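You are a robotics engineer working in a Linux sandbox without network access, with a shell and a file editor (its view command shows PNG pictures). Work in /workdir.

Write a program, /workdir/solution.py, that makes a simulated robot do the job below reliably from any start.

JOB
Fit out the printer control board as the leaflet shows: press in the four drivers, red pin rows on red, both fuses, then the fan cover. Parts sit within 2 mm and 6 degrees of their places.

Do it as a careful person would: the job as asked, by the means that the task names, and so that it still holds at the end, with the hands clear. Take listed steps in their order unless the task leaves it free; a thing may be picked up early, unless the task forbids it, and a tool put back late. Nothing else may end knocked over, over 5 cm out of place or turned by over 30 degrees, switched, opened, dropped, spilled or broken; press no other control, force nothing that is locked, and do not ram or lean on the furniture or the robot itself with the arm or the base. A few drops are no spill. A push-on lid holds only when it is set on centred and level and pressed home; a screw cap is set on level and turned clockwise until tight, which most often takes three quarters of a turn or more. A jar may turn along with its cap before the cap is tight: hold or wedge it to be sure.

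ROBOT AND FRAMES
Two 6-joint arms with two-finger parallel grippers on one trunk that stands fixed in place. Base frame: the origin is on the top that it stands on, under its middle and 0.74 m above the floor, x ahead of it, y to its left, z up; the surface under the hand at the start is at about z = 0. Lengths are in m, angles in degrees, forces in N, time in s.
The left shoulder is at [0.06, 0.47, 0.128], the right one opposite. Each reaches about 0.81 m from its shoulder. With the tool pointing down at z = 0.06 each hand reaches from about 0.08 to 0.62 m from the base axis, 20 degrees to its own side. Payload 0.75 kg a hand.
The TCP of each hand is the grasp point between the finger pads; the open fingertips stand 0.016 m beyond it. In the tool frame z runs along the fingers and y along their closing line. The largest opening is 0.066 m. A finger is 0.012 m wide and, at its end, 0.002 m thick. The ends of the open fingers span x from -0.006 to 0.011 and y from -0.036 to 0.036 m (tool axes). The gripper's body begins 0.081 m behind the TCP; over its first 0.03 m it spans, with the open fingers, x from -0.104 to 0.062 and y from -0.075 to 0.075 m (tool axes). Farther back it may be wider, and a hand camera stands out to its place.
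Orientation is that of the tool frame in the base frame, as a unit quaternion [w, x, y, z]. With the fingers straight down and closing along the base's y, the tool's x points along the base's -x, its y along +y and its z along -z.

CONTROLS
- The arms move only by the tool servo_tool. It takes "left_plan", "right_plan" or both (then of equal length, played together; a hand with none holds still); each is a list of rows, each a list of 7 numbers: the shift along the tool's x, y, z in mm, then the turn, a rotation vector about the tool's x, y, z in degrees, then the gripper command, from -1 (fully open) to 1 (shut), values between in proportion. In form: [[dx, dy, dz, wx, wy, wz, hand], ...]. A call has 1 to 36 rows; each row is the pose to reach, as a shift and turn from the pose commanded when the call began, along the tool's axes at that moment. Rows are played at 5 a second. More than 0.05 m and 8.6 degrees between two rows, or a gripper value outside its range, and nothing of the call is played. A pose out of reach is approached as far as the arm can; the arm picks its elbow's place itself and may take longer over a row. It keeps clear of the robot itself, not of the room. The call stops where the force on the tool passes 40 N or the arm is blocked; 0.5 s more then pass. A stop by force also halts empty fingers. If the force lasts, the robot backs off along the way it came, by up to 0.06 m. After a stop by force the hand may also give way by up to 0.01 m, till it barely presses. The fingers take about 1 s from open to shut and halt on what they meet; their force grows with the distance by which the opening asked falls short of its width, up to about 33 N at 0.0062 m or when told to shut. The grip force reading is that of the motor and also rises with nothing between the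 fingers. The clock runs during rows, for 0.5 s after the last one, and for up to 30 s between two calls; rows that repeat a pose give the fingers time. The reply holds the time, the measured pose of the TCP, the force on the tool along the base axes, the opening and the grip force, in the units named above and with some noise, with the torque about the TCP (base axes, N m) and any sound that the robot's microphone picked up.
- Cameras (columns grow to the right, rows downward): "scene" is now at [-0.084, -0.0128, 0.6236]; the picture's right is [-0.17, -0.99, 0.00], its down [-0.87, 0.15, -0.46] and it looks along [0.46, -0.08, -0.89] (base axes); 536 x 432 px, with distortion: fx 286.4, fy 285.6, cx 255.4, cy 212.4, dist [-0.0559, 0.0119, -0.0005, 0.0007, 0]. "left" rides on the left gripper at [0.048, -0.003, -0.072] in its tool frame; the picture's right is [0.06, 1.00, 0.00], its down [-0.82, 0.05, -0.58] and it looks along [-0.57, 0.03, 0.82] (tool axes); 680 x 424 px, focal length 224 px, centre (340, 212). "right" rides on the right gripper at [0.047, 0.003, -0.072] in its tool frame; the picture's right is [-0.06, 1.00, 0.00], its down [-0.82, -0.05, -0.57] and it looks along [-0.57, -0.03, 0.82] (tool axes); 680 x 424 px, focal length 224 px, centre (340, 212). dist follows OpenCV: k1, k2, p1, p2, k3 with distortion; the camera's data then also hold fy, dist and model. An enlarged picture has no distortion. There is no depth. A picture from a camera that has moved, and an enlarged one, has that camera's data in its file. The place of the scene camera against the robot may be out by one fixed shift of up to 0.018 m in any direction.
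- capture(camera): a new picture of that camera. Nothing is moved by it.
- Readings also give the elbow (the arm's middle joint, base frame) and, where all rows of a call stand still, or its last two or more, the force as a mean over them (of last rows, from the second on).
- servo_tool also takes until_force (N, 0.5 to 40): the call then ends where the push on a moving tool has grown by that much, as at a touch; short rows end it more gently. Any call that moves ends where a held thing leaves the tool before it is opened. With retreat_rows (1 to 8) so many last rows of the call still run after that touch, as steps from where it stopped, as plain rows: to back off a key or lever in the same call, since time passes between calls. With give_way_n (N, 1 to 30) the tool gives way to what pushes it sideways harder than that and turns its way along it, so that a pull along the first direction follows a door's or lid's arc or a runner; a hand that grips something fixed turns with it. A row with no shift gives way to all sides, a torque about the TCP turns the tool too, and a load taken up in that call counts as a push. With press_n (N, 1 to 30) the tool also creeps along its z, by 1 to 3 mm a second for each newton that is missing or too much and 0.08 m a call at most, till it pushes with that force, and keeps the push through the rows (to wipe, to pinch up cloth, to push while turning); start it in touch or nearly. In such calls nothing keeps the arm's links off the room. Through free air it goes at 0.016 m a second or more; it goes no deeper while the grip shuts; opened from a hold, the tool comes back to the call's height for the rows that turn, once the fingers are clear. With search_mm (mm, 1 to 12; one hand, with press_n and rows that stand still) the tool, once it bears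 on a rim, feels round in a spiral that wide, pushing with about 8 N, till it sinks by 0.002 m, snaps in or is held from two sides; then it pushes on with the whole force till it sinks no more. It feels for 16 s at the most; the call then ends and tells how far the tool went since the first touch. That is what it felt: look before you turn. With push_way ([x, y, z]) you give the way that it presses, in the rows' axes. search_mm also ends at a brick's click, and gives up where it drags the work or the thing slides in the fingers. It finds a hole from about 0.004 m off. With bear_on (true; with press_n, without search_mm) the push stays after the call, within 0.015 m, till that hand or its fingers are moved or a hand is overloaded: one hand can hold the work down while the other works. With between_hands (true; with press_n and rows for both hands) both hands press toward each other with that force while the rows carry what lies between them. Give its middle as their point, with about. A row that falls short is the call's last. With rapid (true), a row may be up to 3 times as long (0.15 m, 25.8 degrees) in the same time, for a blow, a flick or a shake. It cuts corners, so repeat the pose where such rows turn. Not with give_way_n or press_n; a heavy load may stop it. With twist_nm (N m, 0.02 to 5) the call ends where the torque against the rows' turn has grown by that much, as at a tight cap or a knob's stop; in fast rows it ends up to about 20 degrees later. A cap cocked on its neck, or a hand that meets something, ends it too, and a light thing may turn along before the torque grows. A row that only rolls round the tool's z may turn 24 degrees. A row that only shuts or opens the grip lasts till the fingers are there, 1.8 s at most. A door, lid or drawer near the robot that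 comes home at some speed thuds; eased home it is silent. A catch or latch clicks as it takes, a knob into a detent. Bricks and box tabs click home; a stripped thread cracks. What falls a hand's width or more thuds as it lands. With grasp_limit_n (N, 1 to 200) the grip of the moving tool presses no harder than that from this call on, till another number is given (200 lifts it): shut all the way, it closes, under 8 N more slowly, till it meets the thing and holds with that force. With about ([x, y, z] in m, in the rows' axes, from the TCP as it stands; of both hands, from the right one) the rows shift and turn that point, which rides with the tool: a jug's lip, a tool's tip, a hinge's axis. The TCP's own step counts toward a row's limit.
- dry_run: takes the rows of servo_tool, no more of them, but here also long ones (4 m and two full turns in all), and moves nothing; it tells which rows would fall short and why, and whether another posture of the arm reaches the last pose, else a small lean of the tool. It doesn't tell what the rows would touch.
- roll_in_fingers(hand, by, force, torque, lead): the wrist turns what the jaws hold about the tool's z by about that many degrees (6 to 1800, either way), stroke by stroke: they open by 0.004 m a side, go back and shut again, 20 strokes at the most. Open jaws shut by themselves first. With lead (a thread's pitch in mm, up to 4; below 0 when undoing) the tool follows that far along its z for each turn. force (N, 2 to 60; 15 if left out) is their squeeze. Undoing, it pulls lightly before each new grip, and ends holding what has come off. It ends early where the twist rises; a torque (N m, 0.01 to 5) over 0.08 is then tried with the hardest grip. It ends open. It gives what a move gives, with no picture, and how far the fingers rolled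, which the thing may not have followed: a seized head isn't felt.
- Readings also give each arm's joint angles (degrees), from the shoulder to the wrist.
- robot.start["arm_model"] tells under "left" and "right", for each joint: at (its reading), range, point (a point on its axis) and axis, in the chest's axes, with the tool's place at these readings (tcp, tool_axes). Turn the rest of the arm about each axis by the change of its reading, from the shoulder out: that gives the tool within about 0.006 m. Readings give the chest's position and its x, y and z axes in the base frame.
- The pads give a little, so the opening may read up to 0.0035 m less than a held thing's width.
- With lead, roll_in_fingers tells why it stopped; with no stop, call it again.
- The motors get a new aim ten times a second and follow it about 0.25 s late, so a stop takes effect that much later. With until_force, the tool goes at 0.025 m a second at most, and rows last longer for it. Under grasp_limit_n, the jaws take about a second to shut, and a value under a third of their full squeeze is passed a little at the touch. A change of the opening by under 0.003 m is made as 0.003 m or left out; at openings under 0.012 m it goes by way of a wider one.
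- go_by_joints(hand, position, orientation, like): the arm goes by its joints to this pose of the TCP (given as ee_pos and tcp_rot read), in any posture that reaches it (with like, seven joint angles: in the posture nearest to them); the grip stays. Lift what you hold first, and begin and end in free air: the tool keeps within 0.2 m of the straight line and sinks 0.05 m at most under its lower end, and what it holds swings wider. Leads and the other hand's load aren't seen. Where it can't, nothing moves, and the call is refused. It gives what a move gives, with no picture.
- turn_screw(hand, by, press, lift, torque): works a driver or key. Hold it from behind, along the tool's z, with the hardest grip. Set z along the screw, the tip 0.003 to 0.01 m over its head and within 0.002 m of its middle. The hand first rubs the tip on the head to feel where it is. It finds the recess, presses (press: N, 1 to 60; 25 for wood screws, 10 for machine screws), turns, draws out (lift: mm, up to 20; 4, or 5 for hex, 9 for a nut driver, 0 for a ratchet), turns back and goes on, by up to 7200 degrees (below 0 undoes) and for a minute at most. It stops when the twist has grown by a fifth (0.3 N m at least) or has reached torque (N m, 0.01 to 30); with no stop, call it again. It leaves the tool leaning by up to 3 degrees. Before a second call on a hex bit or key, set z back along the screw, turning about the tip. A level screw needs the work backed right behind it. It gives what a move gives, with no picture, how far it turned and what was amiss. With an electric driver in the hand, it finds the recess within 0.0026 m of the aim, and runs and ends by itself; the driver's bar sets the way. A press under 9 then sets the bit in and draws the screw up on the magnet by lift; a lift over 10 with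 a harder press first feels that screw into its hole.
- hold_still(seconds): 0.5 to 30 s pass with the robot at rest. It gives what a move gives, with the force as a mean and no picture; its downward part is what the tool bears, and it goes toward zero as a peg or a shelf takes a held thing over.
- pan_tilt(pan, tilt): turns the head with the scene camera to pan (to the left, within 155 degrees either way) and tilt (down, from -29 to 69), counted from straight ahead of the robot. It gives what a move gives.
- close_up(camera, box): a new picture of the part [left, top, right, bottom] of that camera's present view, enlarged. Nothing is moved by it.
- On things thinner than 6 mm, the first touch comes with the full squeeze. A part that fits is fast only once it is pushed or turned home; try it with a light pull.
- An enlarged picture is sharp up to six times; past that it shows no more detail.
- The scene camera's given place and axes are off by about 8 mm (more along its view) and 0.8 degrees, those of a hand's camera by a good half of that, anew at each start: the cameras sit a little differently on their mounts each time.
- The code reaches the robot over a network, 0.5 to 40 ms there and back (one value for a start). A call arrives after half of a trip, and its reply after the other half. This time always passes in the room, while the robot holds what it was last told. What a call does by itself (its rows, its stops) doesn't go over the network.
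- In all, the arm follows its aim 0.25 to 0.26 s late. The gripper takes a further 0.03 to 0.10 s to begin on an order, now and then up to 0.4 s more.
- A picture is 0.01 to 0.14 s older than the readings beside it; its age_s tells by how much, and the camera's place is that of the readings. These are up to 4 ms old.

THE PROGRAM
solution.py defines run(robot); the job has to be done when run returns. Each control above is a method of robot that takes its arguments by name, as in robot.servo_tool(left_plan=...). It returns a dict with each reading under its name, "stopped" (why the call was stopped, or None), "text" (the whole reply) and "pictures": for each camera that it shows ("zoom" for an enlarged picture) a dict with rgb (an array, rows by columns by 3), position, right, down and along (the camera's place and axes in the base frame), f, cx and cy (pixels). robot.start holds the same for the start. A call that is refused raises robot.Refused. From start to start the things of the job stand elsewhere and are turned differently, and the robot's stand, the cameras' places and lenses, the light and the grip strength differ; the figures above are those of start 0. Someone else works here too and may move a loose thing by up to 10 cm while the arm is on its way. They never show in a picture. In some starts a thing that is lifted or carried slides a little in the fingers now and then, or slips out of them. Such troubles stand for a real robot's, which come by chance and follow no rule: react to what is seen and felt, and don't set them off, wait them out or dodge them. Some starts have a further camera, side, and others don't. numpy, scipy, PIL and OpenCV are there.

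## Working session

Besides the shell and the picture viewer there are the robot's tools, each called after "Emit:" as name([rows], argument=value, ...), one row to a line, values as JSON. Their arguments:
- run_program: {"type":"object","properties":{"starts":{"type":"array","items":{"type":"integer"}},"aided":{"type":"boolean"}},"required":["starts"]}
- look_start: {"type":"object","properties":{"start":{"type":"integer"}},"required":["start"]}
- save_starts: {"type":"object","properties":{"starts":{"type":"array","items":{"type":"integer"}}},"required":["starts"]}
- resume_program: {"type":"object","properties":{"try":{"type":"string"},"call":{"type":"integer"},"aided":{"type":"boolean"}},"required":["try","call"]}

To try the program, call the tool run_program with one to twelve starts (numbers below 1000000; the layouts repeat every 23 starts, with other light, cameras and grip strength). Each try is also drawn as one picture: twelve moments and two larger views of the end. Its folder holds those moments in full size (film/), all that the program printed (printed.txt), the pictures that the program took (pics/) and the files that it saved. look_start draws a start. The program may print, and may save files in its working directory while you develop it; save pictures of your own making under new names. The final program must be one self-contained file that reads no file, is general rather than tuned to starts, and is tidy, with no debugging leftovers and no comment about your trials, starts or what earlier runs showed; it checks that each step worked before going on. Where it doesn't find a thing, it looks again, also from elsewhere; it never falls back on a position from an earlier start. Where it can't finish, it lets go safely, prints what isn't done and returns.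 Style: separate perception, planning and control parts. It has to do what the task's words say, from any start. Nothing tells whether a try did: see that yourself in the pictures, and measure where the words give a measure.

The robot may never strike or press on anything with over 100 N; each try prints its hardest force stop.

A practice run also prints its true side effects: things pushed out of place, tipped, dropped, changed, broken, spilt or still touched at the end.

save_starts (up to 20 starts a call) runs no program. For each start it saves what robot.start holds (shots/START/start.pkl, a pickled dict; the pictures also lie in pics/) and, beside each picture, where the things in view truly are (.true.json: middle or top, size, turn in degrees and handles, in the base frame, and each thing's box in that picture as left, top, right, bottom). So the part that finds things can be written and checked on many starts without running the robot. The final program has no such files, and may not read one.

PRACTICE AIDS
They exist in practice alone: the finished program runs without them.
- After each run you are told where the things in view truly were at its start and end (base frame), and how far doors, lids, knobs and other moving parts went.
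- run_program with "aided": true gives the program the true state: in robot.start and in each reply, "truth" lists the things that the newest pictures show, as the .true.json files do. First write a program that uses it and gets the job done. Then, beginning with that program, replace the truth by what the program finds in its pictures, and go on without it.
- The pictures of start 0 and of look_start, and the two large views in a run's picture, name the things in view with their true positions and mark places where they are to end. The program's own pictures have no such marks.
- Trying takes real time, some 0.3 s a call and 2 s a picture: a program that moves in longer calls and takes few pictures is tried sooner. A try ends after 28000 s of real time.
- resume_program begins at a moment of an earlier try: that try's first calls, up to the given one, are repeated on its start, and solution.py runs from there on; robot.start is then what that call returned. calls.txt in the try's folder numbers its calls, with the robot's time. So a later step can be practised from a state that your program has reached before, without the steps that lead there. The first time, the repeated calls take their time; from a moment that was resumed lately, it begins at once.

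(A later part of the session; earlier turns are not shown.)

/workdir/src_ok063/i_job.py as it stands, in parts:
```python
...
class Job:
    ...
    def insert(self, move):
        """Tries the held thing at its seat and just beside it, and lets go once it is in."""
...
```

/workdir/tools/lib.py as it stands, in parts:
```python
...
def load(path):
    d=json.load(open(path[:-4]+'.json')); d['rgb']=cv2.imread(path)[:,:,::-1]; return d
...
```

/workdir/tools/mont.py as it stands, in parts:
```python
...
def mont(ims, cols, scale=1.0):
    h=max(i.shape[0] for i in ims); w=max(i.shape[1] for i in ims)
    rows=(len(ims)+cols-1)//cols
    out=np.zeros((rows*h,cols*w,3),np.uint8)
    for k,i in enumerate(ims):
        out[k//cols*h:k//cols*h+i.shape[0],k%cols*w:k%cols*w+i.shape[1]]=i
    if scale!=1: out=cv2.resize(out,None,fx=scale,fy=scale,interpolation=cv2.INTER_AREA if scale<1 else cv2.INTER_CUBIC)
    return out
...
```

```bash
cd /workdir && cat src/e_scene.py | grep -v '#D$'
```

```text
# ======================================================================================
# Perception: the parts and what else stands on the table
# ======================================================================================

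EVERY_WAY = [turn(Z, 137.5 * i) @ [math.sqrt(1 - z * z), 0, z] for i, z in enumerate(np.linspace(-0.98, 0.98, 60))]


@dataclass(eq=False)
class Thing:
    model: Model
    place: np.ndarray
    snapped: bool = False     # whether it was heard to go home

    @property
    def middle(self):
        return apply(self.place, self.model.shape.middle)

    @property
    def corners(self):
        return apply(self.place, self.model.shape.corners)

    @property
    def would_tip(self):
        """Whether it leans so far that a push from above would knock it over."""
        return self.model.slender and angle_between(self.place[:3, 2], Z) > 12


def stands_in(thing, seat):
    """Whether a thing stands in a seat, the right way round, though maybe not yet home; a slender one may be askew."""
    model, place = thing.model, inverse(seat) @ thing.place
    heading = abs(place[1, 1]) if model.symmetric else place[1, 1]
    play, lean = (2.3 * MM, 33) if model.slender else (2 * MM, 14)
    beside = np.linalg.norm((place[:3, 3] - place[2, 3] * place[:3, 2])[:2])
    return (beside < play and place[2, 3] < model.lead_in and heading > math.cos(math.radians(14))
            and angle_between(place[:3, 2], Z) < lean)


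def patches(view, mask, joined):
    """For each patch of a mask: its spot on the table, its area (mm^2), its pixels and a window around it."""
    labels, _ = ndimage.label(cv2.dilate(mask.astype(np.uint8), np.ones((joined, joined))))
    for index, window in enumerate(ndimage.find_objects(labels), 1):
        window = tuple(slice(max(part.start - 10, 0), part.stop + 10) for part in window)
        own = (labels[window] == index) & mask[window]
        spot = view.on_plane((np.argwhere(own).mean(0) + [window[0].start, window[1].start])[::-1], 7 * MM)
        if -0.05 < spot[0] < 0.58 and abs(spot[1]) < 0.56:
            pixel = apply(inverse(view.camera), spot)[2] / view.picture.f / MM
            yield spot * [1, 1, 0], own.sum() * pixel ** 2, own, window


def candidate_spots(view, explained):
    """Patches that the explained blocks do not account for: (spot, whether it may be the cover, table around it)."""
    red, blue, green, purple, table = map(view.picture.likeness, ("red", "blue", "green", "purple", "table"))
    open_view = ~view.outline(np.vstack([explained, view.fingers]), 3)
    spots = []
    for spot, area, own, window in patches(view, (red + blue + green + purple > 0.5) & open_view, 7):
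        if area > 14 and (area < 900 or red[window][own].mean() > 0.6):
            spots.append((spot, area >= 900, table[window][~own].mean()))
    for spot, area, own, window in patches(view, (table < 0.5) & open_view, 3):
        if 60 < area < 900 and all(np.linalg.norm(spot - other[0]) > 12 * MM for other in spots):
            spots.append((spot, False, table[window][~own].mean()))
    return sorted(spots, key=lambda entry: not entry[1])


def settled(model, place, camera):
    """The pose made exact by the knowledge that a part lies on the table, or at least not in it."""
    middle, rotation, rest = apply(place, model.shape.middle), place[:3, :3], model.nearest_rest(place)
    ray = middle - camera[:3, 3]
    low = apply(place, model.shape.corners)[:, 2].min()
    if angle_between(rest[2], place[2, :3]) < 6 and low < 0.8 * MM - 0.006 * ray[2]:
        rotation = rest
    elif low > 0:
        return place
    height = -((model.shape.corners - model.shape.middle) @ rotation[2]).min()
    middle = middle + ray * np.clip((height - middle[2]) / ray[2], -0.04, 0.02)
    return pose(rotation, [*middle[:2], height] - rotation @ model.shape.middle)


def match_part(view, picture, model, places, leeway, prior=belief(20, 15), thorough=False):
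    """Fits a part near the best of some poses; if thorough, also tilted from the best fits.

    Returns the area (mm^2) that matches its colours, the support of its edges and its pose in the base frame.
    """
    cell, reaches = (2 * MM, (8, 6, 4, 3, 2, 1.5, 1, 0.6)) if model.large else (0.8 * MM, (2.5, 2, 1.5, 1, 1, 0.6, 0.4))
    unseen = view.accounted(picture)
    ranked = scan(model.shape, [inverse(view.camera) @ place for place in places], picture, cell, leeway, unseen)
    starts = [view.camera @ place for score, place in ranked[:5 + len(places) // 12] if score > 0.6 * ranked[0][0] > 0]

    def match(start):
        place = view.fit(model.shape, start, [picture], reaches, prior).place
        area = max([score for score, _ in scan(model.shape, [place], picture, cell / 2, cell / 4, unseen)], default=0.0)
        support, count = edge_support(model.shape, place, picture, view.hidden)
        return max(area, 10) * support ** 3 * count ** 0.5, area, support, view.camera @ place

    matches = [(0.0, 0.0, 0.0, None)] + [match(start) for start in starts + places[:len(places) < 10]]
    for _, _, _, place in sorted(matches[1:], key=lambda entry: -entry[0])[:3 * thorough]:
        middle = apply(place, model.shape.middle)
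        matches += [match(pose(turn(axis, 16), middle) @ shifted(place, -middle)) for axis in (X, -X, Y, -Y)]
    return max(matches, key=lambda entry: entry[0])[1:]


def identify(view, spot, models, any_pose=False):
    """The part, of one of these models, that lies near a spot; or None."""
    large = models[0].large
    picture = view.enlarge(spot + Z * models[0].shape.radius / 3, 140 * MM if large else 28 * MM)
    pixel = (np.linalg.norm(view.camera[:3, 3] - spot) / picture.f / MM) ** 2
    found = []
    for model in models:
        if picture.likeness(model.colour)[~view.accounted(picture)].sum() * pixel < 30:
            continue
        rests = model.rests
        if any_pose:
            rests = rests + [align(up, Z) for up in EVERY_WAY if up[0] > -0.1 or not model.symmetric]
        places = [model.resting(rest, yaw, spot) for rest in rests for yaw in range(0, 360, 10 if large else 15)]
        area, support, place = match_part(view, picture, model, places, 70 * MM if large else 16 * MM,
                                          thorough=any_pose)
        if area > (1200 if large else 50) and support > 0.5:
            if -16 * MM < apply(place, model.shape.corners)[:, 2].min() < (60 if any_pose else 6) * MM:
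                found.append((area * support, Thing(model, settled(model, place, view.camera))))
    return max(found, key=lambda entry: entry[0])[1] if found else None


def track(view, model, guess, leeway):
    """The pose of a part that is expected near a guess; or None."""
    middle = apply(guess, model.shape.middle)
    picture = view.enlarge(apply(guess, model.shape.corners), leeway)
    places = [pose(turn(Z, angle), middle) @ shifted(guess, -middle) for angle in (0, -10, 10, -20, 20)]
    _, support, place = match_part(view, picture, model, places, leeway)
    return place if support > 0.52 else None


def sight_in_seat(view, model, seat):
    """The pose of a part that is expected in a seat; or None."""
    picture = view.enlarge(apply(seat, model.shape.corners), 6 * MM)
    turns = ([turn(Y, lean) for lean in range(-24, 25, 6)] if model.slender
             else [turn(Z, yaw) for yaw in (0, -10, 10)])
    places = [seat @ pose(rotation) @ pose(None, Z * 2 * MM) for rotation in turns]
    _, support, place = match_part(view, picture, model, places, (2 if model.slender else 4) * MM, belief(2, 6))
    return place if support > 0.52 else None


def close_fit(view, picture, model, guess):
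    """The pose of a part that lies between the open fingers, near a guess; or None.

    A large part shows its distance by its own size; a small one is taken to lie at the height of the guess.
    """
    shape, lying = model.shape, belief((1.0, 1.0, 0.7), (0.7, 0.7, 3.0), view.camera[:3, :3].T)
    steps, local = np.linspace(-4, 4, 33) * MM, inverse(view.camera) @ guess
    shifts = np.array(list(itertools.product(steps, steps, [0])))
    best = edge_supports(shape, local, picture, view.hidden, shifts)[0].argmax()
    aligned = view.camera @ shifted(local, shifts[best])
    fine, wide = (0.8, 0.5, 0.4), (4, 3, 2, 1.5, 1, 0.6, 0.4)
    places = [view.fit(shape, start, [picture], reaches, lying).place
              for start, reaches in ((guess, fine), (guess, wide), (aligned, fine))]
    if model.large:
        places.append(view.fit(shape, guess, [picture], (8, 6) + wide, belief(5, 2.5)).place)
    supports = [edge_support(shape, place, picture, view.hidden)[0] for place in places]
    place = view.camera @ places[np.argmax(supports)]
    return place if max(supports) > 0.45 else None


class Imprint:
    """The edges that a part showed as it was taken, laid on its shape. They tell how it has slid in the fingers."""

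    def __init__(self, view, picture, thing):
        shape = self.shape = thing.model.shape
        self.random = np.random.default_rng(0)
        place, ways = inverse(view.camera) @ thing.place, picture.edges()
        clear = (np.linalg.norm(ways, axis=2) > 0.6) & view.outline(thing.corners, 3, picture)
        pixels = self.random.permutation(np.argwhere(clear & ~view.outline(view.fingers, 3, picture)))[:1500, ::-1]
        depths = np.min([shape.cast(place, picture.rays(pixels + step))[0]
                         for step in ((0, 0), (3, 0), (-3, 0), (0, 3), (0, -3))], axis=0)
        pixels, depths = pixels[np.isfinite(depths)], depths[np.isfinite(depths)]
        self.points = apply(inverse(place), picture.rays(pixels) * depths[:, None])
        self.ways = ways[pixels[:, 1], pixels[:, 0]]

    def locate(self, view, held):
        """The part's pose in the tool frame, last known as held, and the share of the edges that are found there."""
        picture = view.enlarge(apply(view.tool @ held, self.shape.corners), 7 * MM)
        lens, points = inverse(view.eye.mount), apply(held, self.points) - TIP
        shown = np.flatnonzero(~view.hidden(apply(lens, points + TIP)))[:600]
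        if len(shown) < 40:
            return held, 0.0
        points, ways = points[shown], self.ways[shown]
        usual = np.array([0.4 * MM, 0.3 * MM, 0.4 * MM, 0.004, 0.015, 0.01])
        sliding = usual * [10, 1, 10, 1, 7, 1]

        def agreement(motions, field):
            moved = points @ Rotation.from_rotvec(-motions[:, 3:]).as_matrix() + motions[:, None, :3] + TIP
            return np.sum(sample(field, picture.project(apply(lens, moved))) * ways, 2).sum(1) / np.sum(ways ** 2)

        def worth(motions, field):
            still, slid = (0.5 * np.sum((motions / spread) ** 2, 1) for spread in (usual, sliding))
            return 100 * agreement(motions, field) - np.minimum(still, 5 + slid)

        coarse, fine = picture.edges(4.0), picture.edges()
        wide = self.random.normal(0, sliding, (6000, 6)) * [1, 0, 1, 0, 1, 0]
        results = []
        for start in [np.zeros(6), *wide[np.argsort(-worth(wide, coarse))[:4]]]:
            motions = start + self.random.normal(0, usual, (300, 6))
            for _ in range(8):
                best = motions[np.argsort(-worth(motions, fine))[:30]]
                motions = self.random.multivariate_normal(best[:10].mean(0), 1.5 * np.cov(best.T), 300)
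            results.append(best.mean(0))
        motion = results[worth(np.array(results), fine).argmax()]
        return pose(rot(motion[3:]), TIP + motion[:3]) @ shifted(held, -TIP), float(agreement(motion[None], fine)[0])


class Relief:
    """How high things stand over the table, on a millimetre grid."""

    ORIGIN = np.array([-0.25, -0.75])
    SIZE = (1000, 1400)
    LEVELS = np.array([0, 3, 6, 9, 12, 16, 20, 26, 33, 41, 50, 60]) * MM
    SLOPE = 1.45      # what is taller than the top level is taken to rise like a leaflet on its stand,
    BACK = 0.46       # and beyond this x to go on rising to the back of the bench

    def __init__(self, heights):
        self.heights = heights
        self.fine = cv2.dilate(heights, cv2.getStructuringElement(cv2.MORPH_ELLIPSE, (5, 5)))
        self.coarse = cv2.dilate(heights, cv2.getStructuringElement(cv2.MORPH_ELLIPSE, (23, 23)))

    @classmethod
    def carve(cls, views, known):
        """Heights of all that is neither table nor known blocks: space is free where a view sees through it."""
        free = np.zeros((len(cls.LEVELS),) + cls.SIZE, bool)
        for view in views:
            picture, world = view.picture, inverse(view.camera)
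            through = (picture.likeness("table") > 0.5) & (picture.likeness("dark") < 0.9) | view.outline(known, 2)
            through &= ~view.outline(view.fingers, 2)
            picture.forget()
            through = cv2.morphologyEx(through.astype(np.uint8), cv2.MORPH_OPEN, np.ones((3, 3)))
            lens = np.array([[picture.f, 0, picture.centre[0]], [0, picture.f, picture.centre[1]], [0, 0, 1]])
            for seen, level in zip(free, cls.LEVELS):
                plane = np.column_stack([world[:3, 1] * MM, world[:3, 0] * MM, apply(world, [*cls.ORIGIN, level])])
                depth = np.add.outer(plane[2, 1] * np.arange(cls.SIZE[0]),
                                     plane[2, 0] * np.arange(cls.SIZE[1]) + plane[2, 2])
                seen |= (depth > 0.03) & (cv2.warpPerspective(through, lens @ plane, cls.SIZE[::-1],
                                                              flags=cv2.WARP_INVERSE_MAP | cv2.INTER_NEAREST) > 0)
        free[-1] = True
        covered = cv2.morphologyEx((~free[0]).astype(np.uint8), cv2.MORPH_OPEN, np.ones((4, 4)))
        heights = cls.LEVELS[free.argmax(0)] * covered
        tall, run = heights == cls.LEVELS[-1], cv2.distanceTransform(covered, cv2.DIST_L2, 3)
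        back = slice(int((cls.BACK - cls.ORIGIN[0]) / MM), None)
        tall[back] = np.maximum.accumulate(ndimage.binary_opening(tall[back], np.ones((9, 9))))
        run[back] = np.maximum(run[back], np.cumsum(tall[back], axis=0))
        return np.where(tall, np.clip(cls.SLOPE * run * MM, cls.LEVELS[-1], 0.28), heights).astype(np.float32)

    @classmethod
    def raised(cls, heights, blocks):
        """A relief of these heights with blocks (corners in the base frame) added."""
        layer = np.zeros_like(heights)
        for corners in sorted(np.reshape(blocks, (-1, 8, 3)), key=lambda corners: corners[:, 2].max()):
            fill_outline(layer, (corners[:, :2] - cls.ORIGIN)[:, ::-1] / MM, float(corners[:, 2].max()))
        return cls(np.maximum(heights, layer))

    @classmethod
    def under(cls, points, layer):
        cells = np.clip(np.round((points[..., :2] - cls.ORIGIN) / MM).astype(int), 0, np.array(cls.SIZE) - 1)
        return layer[cells[..., 0], cells[..., 1]]


class Scene:
    """The board, the parts that are loose or seated, and the heights of everything else."""

    def __init__(self, board, pillars):
        self.board, self.pillars = board, pillars
        self.loose, self.seated = [], []
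        self.doubtful = []
        self.clutter = np.zeros(Relief.SIZE, np.float32)

    def blocks(self, without=(), added=()):
        things = [thing.corners for thing in (*self.loose, *self.seated, *added) if thing not in without]
        return np.vstack([apply(self.board, BOARD.corners), self.pillars] + things)

    def relief(self, without=(), added=()):
        return Relief.raised(self.clutter, self.blocks(without, added))

    def bench_edge(self, side):
        """How far to one side the bench was seen to reach; a wall may stand beyond."""
        spots = np.stack(np.meshgrid(np.arange(0.25, 0.45, 0.01), side * np.arange(0.45, 0.64, 0.005)), axis=-1)
        bare = (Relief.under(spots, self.clutter) == 0).mean(1) > 0.4
        return 0.45 + 0.005 * int(np.cumprod(bare).sum())

    def of(self, model):
        return [thing for thing in self.loose if thing.model is model]

    def over_board(self, point, margin):
        return bool(np.all(np.abs(apply(inverse(self.board), point)[:2]) < BOARD.corners[:, :2].max(0) + margin))

    def screened(self, view):
        """A view that knows of the board and of what is seated on it."""
        for shape, place in [(BOARD, self.board)] + [(thing.model.shape, thing.place) for thing in self.seated]:
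            view = view.past(shape, place)
        return view

    def doubts(self, large):
        """The doubtful spots of the table that no known part accounts for, the most promising first."""
        groups = []
        for spot, _, table in (entry for entry in self.doubtful if entry[1] == large):
            near = [group for group in groups if np.linalg.norm(group[0] - spot) < (50 if large else 14) * MM]
            if near:
                near[0][1] += table
            elif all(np.linalg.norm(thing.corners - spot, axis=1).min() > 10 * MM for thing in self.loose):
                groups.append([spot, table])
        return [spot for spot, _ in sorted(groups, key=lambda group: -group[1])
                if spot[0] < Relief.BACK or Relief.under(spot, self.clutter) <= Relief.LEVELS[-1] + MM]

    def board_spots(self, large):
        """Spots that cover the board, at the heights where a fallen part comes to rest."""
        grid = [(0, 0, 22)] if large else itertools.product((-45, -15, 15, 45), (-75, -45, -15, 15, 45, 75), [12])
        return list(apply(self.board, np.array(list(grid)) * MM))

    def open_steps(self):
        """The steps that are not yet done: label, model and seat."""
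        steps = [(label, model, self.board @ seat) for label, model, seat in STEPS]
        return [step for step in steps if not any(stands_in(thing, step[2]) for thing in self.seated)]

    def in_own_seat(self, thing):
        return any(model is thing.model and stands_in(thing, seat) for _, model, seat in self.open_steps())

    def distrust(self, point):
        """Counts the seated parts near a point as loose again, so that they are checked and pressed anew."""
        for thing in [thing for thing in self.seated if np.linalg.norm(thing.middle - point) < 32 * MM]:
            self.seated.remove(thing)
            self.loose.append(thing)

    def missing(self):
        models = [model for _, model, _ in STEPS]
        for thing in self.loose + self.seated:
            models.remove(thing.model)
        return list(dict.fromkeys(models))

    def examine(self, view, spot, large, any_pose=False):
        """Takes in the missing part that lies near a spot, if one does."""
        models = [model for model in self.missing() if model.large == large]
        thing = identify(self.screened(view), spot, models, any_pose) if models else None
        if thing is None or any(np.linalg.norm(thing.middle - other.middle) < 8 * MM
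                                for other in self.loose + self.seated if other.model.large == large):
            return False
        self.loose.append(thing)
        return True

    def examine_seats(self, view, large):
        """Takes in the missing parts of a size that stand in their seats, or nearly so."""
        for _, model, seat in self.open_steps():
            taken = any(gap(thing.place, seat)[0] < 10 * MM for thing in self.of(model))
            if model.large == large and model in self.missing() and not taken:
                place = sight_in_seat(self.screened(view), model, seat)
                if place is not None and gap(place, seat)[0] < 8 * MM:
                    self.loose.append(Thing(model, place))

    def take_in(self, view):
        """Identifies the things that a view shows well and that lie free; the rest is noted as doubtful."""
        for spot, large, table in candidate_spots(view, self.blocks()):
            if any(np.linalg.norm(thing.corners - spot, axis=1).min() < 8 * MM for thing in self.loose):
                continue
            around = spot + (70 * MM if large else 12 * MM) * np.array([X, Y, -X, -Y, 0 * Z])
            near = np.linalg.norm((spot - view.camera[:3, 3])[:2]) < 0.25
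            if not (near and table > 0.3 and view.pixels(around)[1].all() and self.examine(view, spot, large)):
                self.doubtful.append((spot, large, table))
```

Emit:
run_program(starts=[300,301,302,303,304,305,306,307])

```text
start 300: the program ran to its end; ended at 1183 s after 957 calls; force stops 0; side effects: none; picture: runs/064_start300/film.png
truly, at the start (base frame, m): white motor driver middle [0.17, -0.349, 0.008], turned -122.0 degrees; white motor driver middle [0.457, -0.218, 0.008], turned -30.0 degrees; purple motor driver middle [0.35, -0.257, 0.008], turned 174.0 degrees; green motor driver middle [0.461, -0.033, 0.008], turned -70.0 degrees; red blade fuse middle [0.334, -0.126, 0.007], turned -28.0 degrees; blue blade fuse middle [0.416, -0.034, 0.002], turned -81.0 degrees; fan cover middle [0.376, 0.127, 0.024], turned -9.0 degrees; hot end clamp middle [0.425, 0.44, 0.013], turned -90.0 degrees; hot end fan middle [0.425, 0.515, 0.005], turned -90.0 degrees; hot end middle [0.403, 0.375, 0.011], turned -90.0 degrees; carriage back plate middle [0.31, 0.515, 0.027], turned -90.0 degrees; fan guard middle [0.425, 0.587, 0.004], turned -90.0 degrees; print head leaflet middle [0.619, 0.515, 0.133], turned -90.0 degrees; fan shroud middle [0.39, 0.31, 0.023], turned -90.0 degrees; thumb nut middle [0.39, 0.65, 0.007], turned 90.0 degrees; wheel spacer middle [0.217, 0.493, 0.005], turned 90.0 degrees
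truly, at the end (base frame, m): red blade fuse middle [0.276, 0.015, 0.023], turned 88.0 degrees; blue blade fuse middle [0.276, -0.025, 0.022], turned 89.0 degrees; fan cover middle [0.328, -0.03, 0.034], turned 90.0 degrees; wheel spacer middle [0.217, 0.449, 0.005], turned 90.0 degrees; carriage front plate middle [0.27, 0.325, 0.014], turned -90.0 degrees; wheel spacer middle [0.217, 0.493, 0.005], turned 90.0 degrees; carriage back plate middle [0.31, 0.515, 0.027], turned -90.0 degrees; hot end middle [0.403, 0.375, 0.011], turned -90.0 degrees; wheel spacer middle [0.217, 0.537, 0.005], turned 90.0 degrees; hot end clamp middle [0.425, 0.44, 0.013], turned -90.0 degrees; fan shroud middle [0.39, 0.31, 0.023], turned -90.0 degrees; wheel spacer middle [0.217, 0.581, 0.005], turned 90.0 degrees; hot end fan middle [0.425, 0.515, 0.005], turned -90.0 degrees; yellow air duct middle [0.364, 0.231, 0.011], turned -90.0 degrees; fuse holder middle [0.235, -0.198, 0.006], turned -90.0 degrees; green air duct middle [0.42, 0.241, 0.011], turned -90.0 degrees
All parts are pressed home.

start 301: the program ran to its end; ended at 1051 s after 881 calls; force stops 0; side effects: none; picture: runs/064_start301/film.png
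truly, at the start (base frame, m): white motor driver middle [0.45, -0.282, 0.008], turned -46.0 degrees; white motor driver middle [0.116, -0.171, 0.008], turned 47.0 degrees; purple motor driver middle [0.112, -0.004, 0.008], turned 103.0 degrees; green motor driver middle [0.245, -0.317, 0.008], turned 65.0 degrees; red blade fuse middle [0.314, -0.186, 0.002], turned 126.0 degrees; blue blade fuse middle [0.462, -0.048, 0.002], turned -180.0 degrees; fan cover middle [0.419, 0.093, 0.024], turned 117.0 degrees; fuse holder middle [0.235, -0.198, 0.006], turned -90.0 degrees; control board leaflet middle [0.614, 0.029, 0.133], turned -91.0 degrees; yellow air duct middle [0.364, 0.231, 0.011], turned -90.0 degrees; green air duct middle [0.42, 0.241, 0.011], turned -90.0 degrees; fan shroud middle [0.39, 0.31, 0.023], turned -90.0 degrees; carriage front plate middle [0.27, 0.325, 0.014], turned -90.0 degrees; hot end middle [0.403, 0.375, 0.011], turned -90.0 degrees
truly, at the end (base frame, m): white motor driver middle [0.328, 0.018, 0.025], turned -90.0 degrees; white motor driver middle [0.328, -0.014, 0.025], turned -90.0 degrees; purple motor driver middle [0.328, -0.046, 0.025], turned -90.0 degrees; green motor driver middle [0.328, -0.078, 0.025], turned -90.0 degrees; red blade fuse middle [0.276, 0.015, 0.022], turned 90.0 degrees; blue blade fuse middle [0.276, -0.025, 0.023], turned 93.0 degrees; fan cover middle [0.328, -0.03, 0.034], turned 90.0 degrees; wheel spacer middle [0.217, 0.449, 0.005], turned 90.0 degrees; carriage front plate middle [0.27, 0.325, 0.014], turned -90.0 degrees; wheel spacer middle [0.217, 0.493, 0.005], turned 90.0 degrees; carriage back plate middle [0.31, 0.515, 0.027], turned -90.0 degrees; hot end middle [0.403, 0.375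, 0.011], turned -90.0 degrees; wheel spacer middle [0.217, 0.537, 0.005], turned 90.0 degrees; hot end clamp middle [0.425, 0.44, 0.013], turned -90.0 degrees; fan shroud middle [0.39, 0.31, 0.023], turned -90.0 degrees; wheel spacer middle [0.217, 0.581, 0.005], turned 90.0 degrees
All parts are pressed home.

start 302: the program ran to its end; ended at 1246 s after 1097 calls; force stops 0; side effects: none; picture: runs/064_start302/film.png
truly, at the start (base frame, m): white motor driver middle [0.223, -0.111, 0.008], turned 71.0 degrees; white motor driver middle [0.36, -0.209, 0.008], turned 7.0 degrees; purple motor driver middle [0.398, -0.023, 0.008], turned -105.0 degrees; green motor driver middle [0.221, -0.276, 0.008], turned -83.0 degrees; red blade fuse middle [0.427, -0.147, 0.002], turned -61.0 degrees; blue blade fuse middle [0.148, -0.136, 0.002], turned 0.0 degrees; fan cover middle [0.206, 0.16, 0.024], turned 20.0 degrees; fuse holder middle [0.235, -0.198, 0.006], turned -90.0 degrees; yellow air duct middle [0.364, 0.231, 0.011], turned -90.0 degrees; green air duct middle [0.42, 0.241, 0.011], turned -90.0 degrees; fan shroud middle [0.39, 0.31, 0.023], turned -90.0 degrees; control board leaflet middle [0.574, -0.142, 0.133], turned -82.0 degrees; carriage front plate middle [0.27, 0.325, 0.014], turned -90.0 degrees; hot end middle [0.403, 0.375, 0.011], turned -90.0 degrees; hot end clamp middle [0.425, 0.44, 0.013], turned -90.0 degrees; wheel spacer middle [0.217, 0.449, 0.005], turned 90.0 degrees
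truly, at the end (base frame, m): white motor driver middle [0.328, 0.018, 0.025], turned -89.0 degrees; white motor driver middle [0.328, -0.014, 0.025], turned -90.0 degrees; purple motor driver middle [0.328, -0.046, 0.025], turned -89.0 degrees; green motor driver middle [0.328, -0.078, 0.025], turned -90.0 degrees; red blade fuse middle [0.276, 0.015, 0.022], turned 90.0 degrees; blue blade fuse middle [0.276, -0.025, 0.022], turned -90.0 degrees; fan cover middle [0.328, -0.03, 0.034], turned -90.0 degrees; wheel spacer middle [0.217, 0.449, 0.005], turned 90.0 degrees; wheel spacer middle [0.217, 0.493, 0.005], turned 90.0 degrees; carriage back plate middle [0.31, 0.515, 0.027], turned -90.0 degrees; carriage front plate middle [0.27, 0.325, 0.014], turned -90.0 degrees; wheel spacer middle [0.217, 0.537, 0.005], turned 90.0 degrees; hot end middle [0.403, 0.375, 0.011], turned -90.0 degrees; hot end clamp middle [0.425, 0.44, 0.013], turned -90.0 degrees; fan shroud middle [0.39, 0.31, 0.023], turned -90.0 degrees; wheel spacer middle [0.217, 0.581, 0.005], turned 90.0 degrees
Looking again: the blue fuse is not seen in the fingers
All parts are pressed home.

start 303: the program ran to its end; ended at 1060 s after 873 calls; force stops 0; side effects: none; picture: runs/064_start303/film.png
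truly, at the start (base frame, m): white motor driver middle [0.186, -0.239, 0.008], turned 58.0 degrees; white motor driver middle [0.409, -0.21, 0.008], turned -5.0 degrees; purple motor driver middle [0.427, 0.118, 0.008], turned -91.0 degrees; green motor driver middle [0.226, 0.019, 0.008], turned -131.0 degrees; red blade fuse middle [0.196, -0.049, 0.002], turned 132.0 degrees; blue blade fuse middle [0.377, 0.071, 0.006], turned 4.0 degrees; fan cover middle [0.186, 0.186, 0.024], turned 75.0 degrees; yellow air duct middle [0.364, 0.281, 0.011], turned -90.0 degrees; green air duct middle [0.42, 0.291, 0.011], turned -90.0 degrees; fuse holder middle [0.235, -0.148, 0.006], turned -90.0 degrees; fan shroud middle [0.39, 0.36, 0.023], turned -90.0 degrees; carriage front plate middle [0.27, 0.375, 0.014], turned -90.0 degrees; hot end middle [0.403, 0.425, 0.011], turned -90.0 degrees; control board leaflet middle [0.598, 0.057, 0.133], turned -94.0 degrees; hot end clamp middle [0.425, 0.49, 0.013], turned -90.0 degrees; carriage back plate middle [0.31, 0.565, 0.027], turned -90.0 degrees
truly, at the end (base frame, m): red blade fuse middle [0.276, 0.065, 0.022], turned -90.0 degrees; blue blade fuse middle [0.276, 0.025, 0.022], turned 90.0 degrees; fan cover middle [0.328, 0.02, 0.034], turned 90.0 degrees; carriage front plate middle [0.27, 0.375, 0.014], turned -90.0 degrees; fan shroud middle [0.39, 0.36, 0.023], turned -90.0 degrees; hot end middle [0.403, 0.425, 0.011], turned -90.0 degrees; carriage back plate middle [0.31, 0.565, 0.027], turned -90.0 degrees; yellow air duct middle [0.364, 0.281, 0.011], turned -90.0 degrees; hot end clamp middle [0.425, 0.49, 0.013], turned -90.0 degrees; green air duct middle [0.42, 0.291, 0.011], turned -90.0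 degrees; hot end fan middle [0.425, 0.565, 0.005], turned -90.0 degrees; fan guard middle [0.425, 0.637, 0.004], turned -90.0 degrees; fuse holder middle [0.235, -0.148, 0.006], turned -90.0 degrees; carriage wheel middle [0.281, 0.7, 0.005], turned 90.0 degrees; carriage wheel middle [0.225, 0.7, 0.005], turned 90.0 degrees; thumb nut middle [0.337, 0.7, 0.007], turned 90.0 degrees
Looking again: the purple driver is not where it was
All parts are pressed home.

start 304: the program ran to its end; ended at 1018 s after 836 calls; force stops 0; side effects: none; picture: runs/064_start304/film.png
truly, at the start (base frame, m): white motor driver middle [0.324, -0.235, 0.008], turned 152.0 degrees; white motor driver middle [0.396, -0.139, 0.008], turned 142.0 degrees; blue blade fuse middle [0.389, -0.299, 0.002], turned 4.0 degrees; fan cover middle [0.411, 0.067, 0.024], turned 130.0 degrees; fuse holder middle [0.235, -0.198, 0.006], turned -90.0 degrees; yellow air duct middle [0.364, 0.231, 0.011], turned -90.0 degrees; fan shroud middle [0.39, 0.31, 0.023], turned -90.0 degrees; control board leaflet middle [0.61, 0.004, 0.133], turned -91.0 degrees; carriage front plate middle [0.27, 0.325, 0.014], turned -90.0 degrees; hot end middle [0.403, 0.375, 0.011], turned -90.0 degrees; hot end clamp middle [0.425, 0.44, 0.013], turned -90.0 degrees
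truly, at the end (base frame, m): fan cover middle [0.328, -0.03, 0.034], turned -90.0 degrees; carriage front plate middle [0.27, 0.325, 0.014], turned -90.0 degrees; carriage back plate middle [0.31, 0.515, 0.027], turned -90.0 degrees; fuse holder middle [0.235, -0.198, 0.006], turned -90.0 degrees; print head leaflet middle [0.619, 0.515, 0.133], turned -90.0 degrees
All parts are pressed home.

start 305: the program ran to its end; ended at 1001 s after 851 calls; force stops 0; side effects: none; picture: runs/064_start305/film.png
truly, at the start (base frame, m): white motor driver middle [0.317, -0.173, 0.008], turned -134.0 degrees; white motor driver middle [0.395, -0.279, 0.008], turned -34.0 degrees; purple motor driver middle [0.187, -0.107, 0.008], turned -49.0 degrees; green motor driver middle [0.383, -0.198, 0.008], turned 88.0 degrees; red blade fuse middle [0.141, -0.193, 0.002], turned -176.0 degrees; blue blade fuse middle [0.309, 0.115, 0.002], turned 35.0 degrees; fan cover middle [0.192, 0.118, 0.024], turned -173.0 degrees; fuse holder middle [0.235, -0.198, 0.006], turned -90.0 degrees; yellow air duct middle [0.364, 0.231, 0.011], turned -90.0 degrees; control board leaflet middle [0.582, -0.043, 0.133], turned -93.0 degrees; green air duct middle [0.42, 0.241, 0.011], turned -90.0 degrees; fan shroud middle [0.39, 0.31, 0.023], turned -90.0 degrees; carriage front plate middle [0.27, 0.325, 0.014], turned -90.0 degrees; hot end middle [0.403, 0.375, 0.011], turned -90.0 degrees
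truly, at the end (base frame, m): purple motor driver middle [0.328, -0.046, 0.025], turned -90.0 degrees; green motor driver middle [0.328, -0.078, 0.025], turned -90.0 degrees; red blade fuse middle [0.276, 0.015, 0.022], turned 90.0 degrees; blue blade fuse middle [0.276, -0.025, 0.022], turned 90.0 degrees; fan cover middle [0.328, -0.03, 0.034], turned 90.0 degrees; wheel spacer middle [0.217, 0.449, 0.005], turned 90.0 degrees; carriage front plate middle [0.27, 0.325, 0.014], turned -90.0 degrees; carriage back plate middle [0.31, 0.515, 0.027], turned -90.0 degrees; hot end middle [0.403, 0.375, 0.011], turned -90.0 degrees; hot end clamp middle [0.425, 0.44, 0.013], turned -90.0 degrees; fan shroud middle [0.39, 0.31, 0.023], turned -90.0 degrees; yellow air duct middle [0.364, 0.231, 0.011], turned -90.0 degrees; fuse holder middle [0.235, -0.198, 0.006], turned -90.0 degrees; green air duct middle [0.42, 0.241, 0.011], turned -90.0 degrees; print head leaflet middle [0.619, 0.515, 0.133], turned -90.0 degrees
All parts are pressed home.

start 306: the program ran to its end; ended at 1664 s after 1420 calls; force stops 0; side effects: none; picture: runs/064_start306/film.png
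truly, at the start (base frame, m): white motor driver middle [0.264, -0.29, 0.008], turned -63.0 degrees; white motor driver middle [0.111, -0.001, 0.008], turned -93.0 degrees; purple motor driver middle [0.423, -0.123, 0.008], turned 101.0 degrees; green motor driver middle [0.375, -0.129, 0.008], turned -1.0 degrees; red blade fuse middle [0.424, -0.013, 0.002], turned 60.0 degrees; blue blade fuse middle [0.195, -0.199, 0.007], turned -82.0 degrees; fan cover middle [0.193, 0.203, 0.024], turned 180.0 degrees; control board leaflet middle [0.575, 0.079, 0.133], turned -90.0 degrees; yellow air duct middle [0.364, 0.281, 0.011], turned -90.0 degrees; green air duct middle [0.42, 0.291, 0.011], turned -90.0 degrees; fuse holder middle [0.216, -0.168, 0.006], turned -103.0 degrees; fan shroud middle [0.39, 0.36, 0.023], turned -90.0 degrees; carriage front plate middle [0.27, 0.375, 0.014], turned -90.0 degrees; hot end middle [0.403, 0.425, 0.011], turned -90.0 degrees; hot end clamp middle [0.425, 0.49, 0.013], turned -90.0 degrees
truly, at the end (base frame, m): white motor driver middle [0.328, 0.068, 0.025], turned -89.0 degrees; white motor driver middle [0.328, 0.036, 0.025], turned -90.0 degrees; purple motor driver middle [0.328, 0.004, 0.025], turned -89.0 degrees; green motor driver middle [0.328, -0.028, 0.025], turned -90.0 degrees; red blade fuse middle [0.276, 0.065, 0.022], turned 90.0 degrees; blue blade fuse middle [0.276, 0.025, 0.022], turned 89.0 degrees; fan cover middle [0.328, 0.02, 0.034], turned -90.0 degrees; carriage front plate middle [0.27, 0.376, 0.014], turned -88.0 degrees; wheel spacer middle [0.217, 0.499, 0.005], turned 90.0 degrees; fan shroud middle [0.39, 0.36, 0.023], turned -90.0 degrees; hot end middle [0.403, 0.425, 0.011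], turned -90.0 degrees; wheel spacer middle [0.217, 0.543, 0.005], turned 90.0 degrees; carriage back plate middle [0.31, 0.565, 0.027], turned -90.0 degrees; yellow air duct middle [0.364, 0.281, 0.011], turned -90.0 degrees; hot end clamp middle [0.425, 0.49, 0.013], turned -90.0 degrees; wheel spacer middle [0.217, 0.587, 0.005], turned 90.0 degrees
Looking again: the red fuse is not where it was
Looking again: the blue fuse does not go in
All parts are pressed home.

start 307: the program ran to its end; ended at 974 s after 881 calls; force stops 0; side effects: none; picture: runs/064_start307/film.png
truly, at the start (base frame, m): white motor driver middle [0.34, -0.32, 0.008], turned -102.0 degrees; white motor driver middle [0.136, -0.319, 0.008], turned 4.0 degrees; purple motor driver middle [0.196, -0.324, 0.008], turned 8.0 degrees; green motor driver middle [0.329, -0.229, 0.008], turned -83.0 degrees; red blade fuse middle [0.131, -0.24, 0.002], turned 20.0 degrees; blue blade fuse middle [0.173, -0.079, 0.002], turned 66.0 degrees; fan cover middle [0.248, 0.12, 0.024], turned 160.0 degrees; hot end fan middle [0.425, 0.465, 0.005], turned -90.0 degrees; hot end clamp middle [0.425, 0.39, 0.013], turned -90.0 degrees; carriage back plate middle [0.31, 0.465, 0.027], turned -90.0 degrees; fan guard middle [0.425, 0.537, 0.004], turned -90.0 degrees; print head leaflet middle [0.619, 0.465, 0.133], turned -90.0 degrees; thumb nut middle [0.39, 0.6, 0.007], turned 90.0 degrees; hot end middle [0.403, 0.325, 0.011], turned -90.0 degrees; thumb nut middle [0.337, 0.6, 0.007], turned 90.0 degrees; carriage wheel middle [0.281, 0.6, 0.005], turned 90.0 degrees
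truly, at the end (base frame, m): red blade fuse middle [0.276, -0.035, 0.022], turned 89.0 degrees; blue blade fuse middle [0.276, -0.075, 0.022], turned 90.0 degrees; fan cover middle [0.328, -0.08, 0.034], turned -90.0 degrees; carriage back plate middle [0.31, 0.465, 0.027], turned -90.0 degrees; wheel spacer middle [0.217, 0.399, 0.005], turned 90.0 degrees; wheel spacer middle [0.217, 0.443, 0.005], turned 90.0 degrees; wheel spacer middle [0.217, 0.487, 0.005], turned 90.0 degrees; wheel spacer middle [0.217, 0.531, 0.005], turned 90.0 degrees; carriage front plate middle [0.27, 0.275, 0.014], turned -90.0 degrees; hot end clamp middle [0.425, 0.39, 0.013], turned -90.0 degrees; hot end middle [0.403, 0.325, 0.011], turned -90.0 degrees; hot end fan middle [0.425, 0.465, 0.005], turned -90.0 degrees; fuse holder middle [0.235, -0.248, 0.006], turned -90.0 degrees; carriage wheel middle [0.281, 0.6, 0.005], turned 90.0 degrees; fan shroud middle [0.39, 0.26, 0.023], turned -90.0 degrees; thumb nut middle [0.337, 0.6, 0.007], turned 90.0 degrees
All parts are pressed home.
```

```bash
cd /workdir; cp solution.py solution_v064.py; ls runs/064_start306 | head; grep -c . runs/064_start306/calls.txt; sed -n '500,506p' runs/064_start306/calls.txt | cut -c1-220; grep -c snap runs/064_start306/calls.txt; ls runs/064_start306/pics | tail -5; cat tools/mont.py
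```

```text
calls.txt
film
film.png
pics
printed.txt
solution.py
1420
500 666.5 s servo_tool
501 666.5 s capture
502 666.5 s close_up
503 667.5 s servo_tool
504 668.6 s servo_tool
505 670.8 s servo_tool
506 670.8 s capture
0
996_zoom.png
997_zoom.json
997_zoom.png
998_zoom.json
998_zoom.png
import sys, cv2, numpy as np
def mont(ims, cols, scale=1.0):
    h=max(i.shape[0] for i in ims); w=max(i.shape[1] for i in ims)
    rows=(len(ims)+cols-1)//cols
    out=np.zeros((rows*h,cols*w,3),np.uint8)
    for k,i in enumerate(ims):
        out[k//cols*h:k//cols*h+i.shape[0],k%cols*w:k%cols*w+i.shape[1]]=i
    if scale!=1: out=cv2.resize(out,None,fx=scale,fy=scale,interpolation=cv2.INTER_AREA if scale<1 else cv2.INTER_CUBIC)
    return out
if __name__=='__main__':
    out=sys.argv[1]; cols=int(sys.argv[2]); scale=float(sys.argv[3])
    ims=[]
    for f in sys.argv[4:]:
        i=cv2.imread(f); cv2.putText(i,f.split('/')[-1][:-4],(3,14),0,0.5,(0,255,255),1); ims.append(i)
    cv2.imwrite(out,mont(ims,cols,scale))
```

```bash
cd /workdir && cat > tools/zooms.py <<'EOF'
import sys,glob,json,os,numpy as np,cv2
sys.path.insert(0,'/workdir/tools')
from mont import mont
def zooms(d):
    T={int(l.split()[0]):float(l.split()[1]) for l in open(d+'/calls.txt') if l[0].isdigit()}
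    out=[]
    for f in glob.glob(d+'/pics/*.json'):
        n=int(os.path.basename(f).split('_')[0]); j=json.load(open(f))
        if n: out.append((n,T.get(n,0),f[:-5],j))
    return sorted(out,key=lambda z:z[0])
if __name__=='__main__':
    d=glob.glob('/workdir/runs/'+sys.argv[1]+'*')[0]; Z=zooms(d)
    if len(sys.argv)==2:
        last=None
        for n,t,f,j in Z:
            if 'zoom' not in f and t>150: print(f"{n}:{t:.0f}{f.split('_')[-1][0]}({j['position'][0]*1000:.0f},{j['position'][1]*1000:.0f},{j['position'][2]*1000:.0f})",end=' ')
    else:
        ims=[]
        for n,t,f,j in Z:
            if str(n) in sys.argv[2:]:
                i=cv2.imread(f+'.png'); cv2.putText(i,f'{n} {t:.0f}s',(3,24),0,0.9,(0,255,255),2); ims.append(i)
        cv2.imwrite('/workdir/m.png',mont(ims,3,0.62))
EOF
python3 tools/zooms.py 064_start306
```

```text
112:156r(288,-164,264) 116:159r(292,-298,269) 119:163r(296,-431,271) 122:165r(368,-260,263) 124:166r(286,-263,266) 127:167r(155,-131,264) 131:171r(264,-303,139) 144:189r(265,-304,94) 149:212r(266,-304,140) 153:217r(284,-385,68) 169:231r(293,-351,130) 177:235r(292,-356,86) 182:239r(293,-355,131) 186:245r(319,10,139) 192:256r(318,12,103) 217:277l(288,66,173) 242:332l(287,68,173) 248:339l(116,86,101) 257:363l(116,88,58) 262:366l(118,88,103) 265:371l(98,115,104) 283:404r(151,44,140) 290:411r(154,40,95) 295:414r(153,41,139) 299:421r(284,-385,68) 313:429r(294,-345,135) 323:440r(292,-348,89) 328:449r(292,-349,134) 331:451r(318,-16,144) 339:459r(318,-16,107) 360:487l(289,37,175) 381:513l(287,37,172) 387:534l(429,-91,148) 395:540l(430,-92,102) 400:548l(430,-91,146) 403:549l(210,129,84) 419:564l(121,4,137) 428:578l(122,7,93) 433:584l(122,7,138) 436:586l(327,69,152) 443:595l(327,72,114) 461:621r(363,12,169) 482:642r(364,9,167) 487:655r(358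,-120,135) 501:666r(357,-122,90) 506:671r(357,-120,136) 510:677r(204,-311,136) 525:703r(227,-325,138) 541:718r(225,-325,94) 546:721r(227,-323,139) 549:723r(285,-384,66) 564:739r(295,-343,134) 573:747r(296,-348,89) 578:752r(296,-348,135) 581:754r(318,-81,144) 586:759r(320,-80,110) 600:771r(277,-18,164) 622:804r(276,-18,162) 627:810r(353,34,108) 638:823r(355,36,62) 649:842r(432,-14,143) 656:848r(286,-165,264) 659:849r(293,-298,266) 661:852r(294,-429,268) 663:852r(368,-260,261) 665:856r(288,-261,267) 667:859r(157,-130,264) 672:863l(286,161,272) 674:865l(284,299,269) 678:880l(368,123,272) 682:885l(291,123,280) 686:889l(164,-20,282) 690:892l(426,59,145) 701:904l(427,60,98) 706:910l(426,60,144) 709:912l(357,-166,146) 727:929r(360,-207,133) 737:945r(361,-208,90) 745:949r(326,-142,130) 756:964r(325,-145,85) 761:968r(324,-145,129) 764:970r(244,-389,129) 779:984r(309,-366,137) 788:997r(308,-366,93) 796:1004r(242,-392,129) 810:1021r(245,-391,85) 815:1024r(246,-392,131) 818:1026r(398,-362,132) 833:1042r(386,-288,142) 844:1053r(385,-289,98) 852:1064r(399,-365,132) 862:1081r(399,-363,88) 867:1091r(400,-363,133) 870:1097r(286,-321,134) 889:1112r(288,-165,267) 892:1118r(291,-294,267) 895:1119r(294,-429,269) 897:1123r(366,-260,262) 899:1123r(288,-261,266) 901:1124r(154,-129,264) 905:1127l(287,161,271) 907:1128l(284,299,269) 909:1129l(370,123,273) 911:1130l(290,122,280) 914:1131l(164,-20,279) 919:1138r(225,-269,143) 933:1156r(224,-268,96) 938:1160r(226,-268,144) 941:1162r(170,78,104) 947:1167r(167,77,66) 958:1186r(169,76,61) 972:1204l(236,67,167) 995:1220l(235,65,168) 1002:1225r(151,-199,143) 1011:1230r(144,-205,93) 1016:1236r(146,-203,142) 1020:1236r(164,41,90) 1025:1240r(164,39,51) 1045:1252r(165,40,80) 1053:1258r(165,40,52) 1068:1268r(166,39,77) 1075:1273r(165,39,50) 1087:1283r(166,38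,47) 1093:1287r(167,38,79) 1099:1290r(162,37,48) 1118:1314r(164,36,78) 1125:1323r(164,38,49) 1140:1343r(164,38,76) 1150:1359r(163,36,47) 1181:1405r(288,-167,266) 1184:1407r(293,-299,267) 1186:1411r(296,-431,270) 1188:1413r(367,-261,262) 1190:1418r(289,-263,268) 1193:1421r(155,-131,262) 1197:1425l(286,160,272) 1199:1426l(283,301,270) 1201:1426l(366,123,273) 1203:1428l(290,122,279) 1206:1430l(164,-18,280) 1210:1438r(201,-190,147) 1221:1446r(201,-190,99) 1226:1448r(202,-191,144) 1230:1451r(293,-321,123) 1244:1472r(276,-407,134) 1254:1480r(276,-405,91) 1259:1485r(278,-406,136) 1262:1487r(168,39,101) 1267:1498r(167,39,65) 1279:1509r(168,40,60) 1292:1524l(237,26,171) 1315:1555l(235,27,165) 1321:1562l(193,322,101) 1330:1571l(193,324,56) 1335:1579l(192,325,100) 1338:1583l(202,234,194) 1354:1599l(283,259,172) 1357:1600l(267,253,183) 1365:1606l(267,253,138) 1370:1609l(268,254,182) 1373:1612l(281,286,165) 1389:1632l(272,280,173) 1402:1644l(273,278,128) 1407:1648l(273,278,172) 1410:1653l(273,22,179) 1415:1654l(273,21,150) 
```

```bash
cd /workdir && ls runs/064_start306/pics | grep -E "^(102[0-9]|104[5-9]|105[3-9]|107[5-9]|109[9]|110[0-3]|112[5-9]|115[0-4])_.*png" | tr '\n' ' '; python3 tools/zooms.py 064_start306 1012 1026 1046 1054 1076 1100 1126 1151 1268
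```

```text
1020_right.png 1021_zoom.png 1022_zoom.png 1023_zoom.png 1025_right.png 1026_zoom.png 1027_zoom.png 1028_zoom.png 1045_right.png 1046_zoom.png 1047_zoom.png 1048_zoom.png 1053_right.png 1054_zoom.png 1055_zoom.png 1056_zoom.png 1075_right.png 1076_zoom.png 1077_zoom.png 1078_zoom.png 1099_right.png 1100_zoom.png 1101_zoom.png 1102_zoom.png 1125_right.png 1126_zoom.png 1127_zoom.png 1129_zoom.png 1150_right.png 1151_zoom.png 1152_zoom.png 1153_zoom.png 
```

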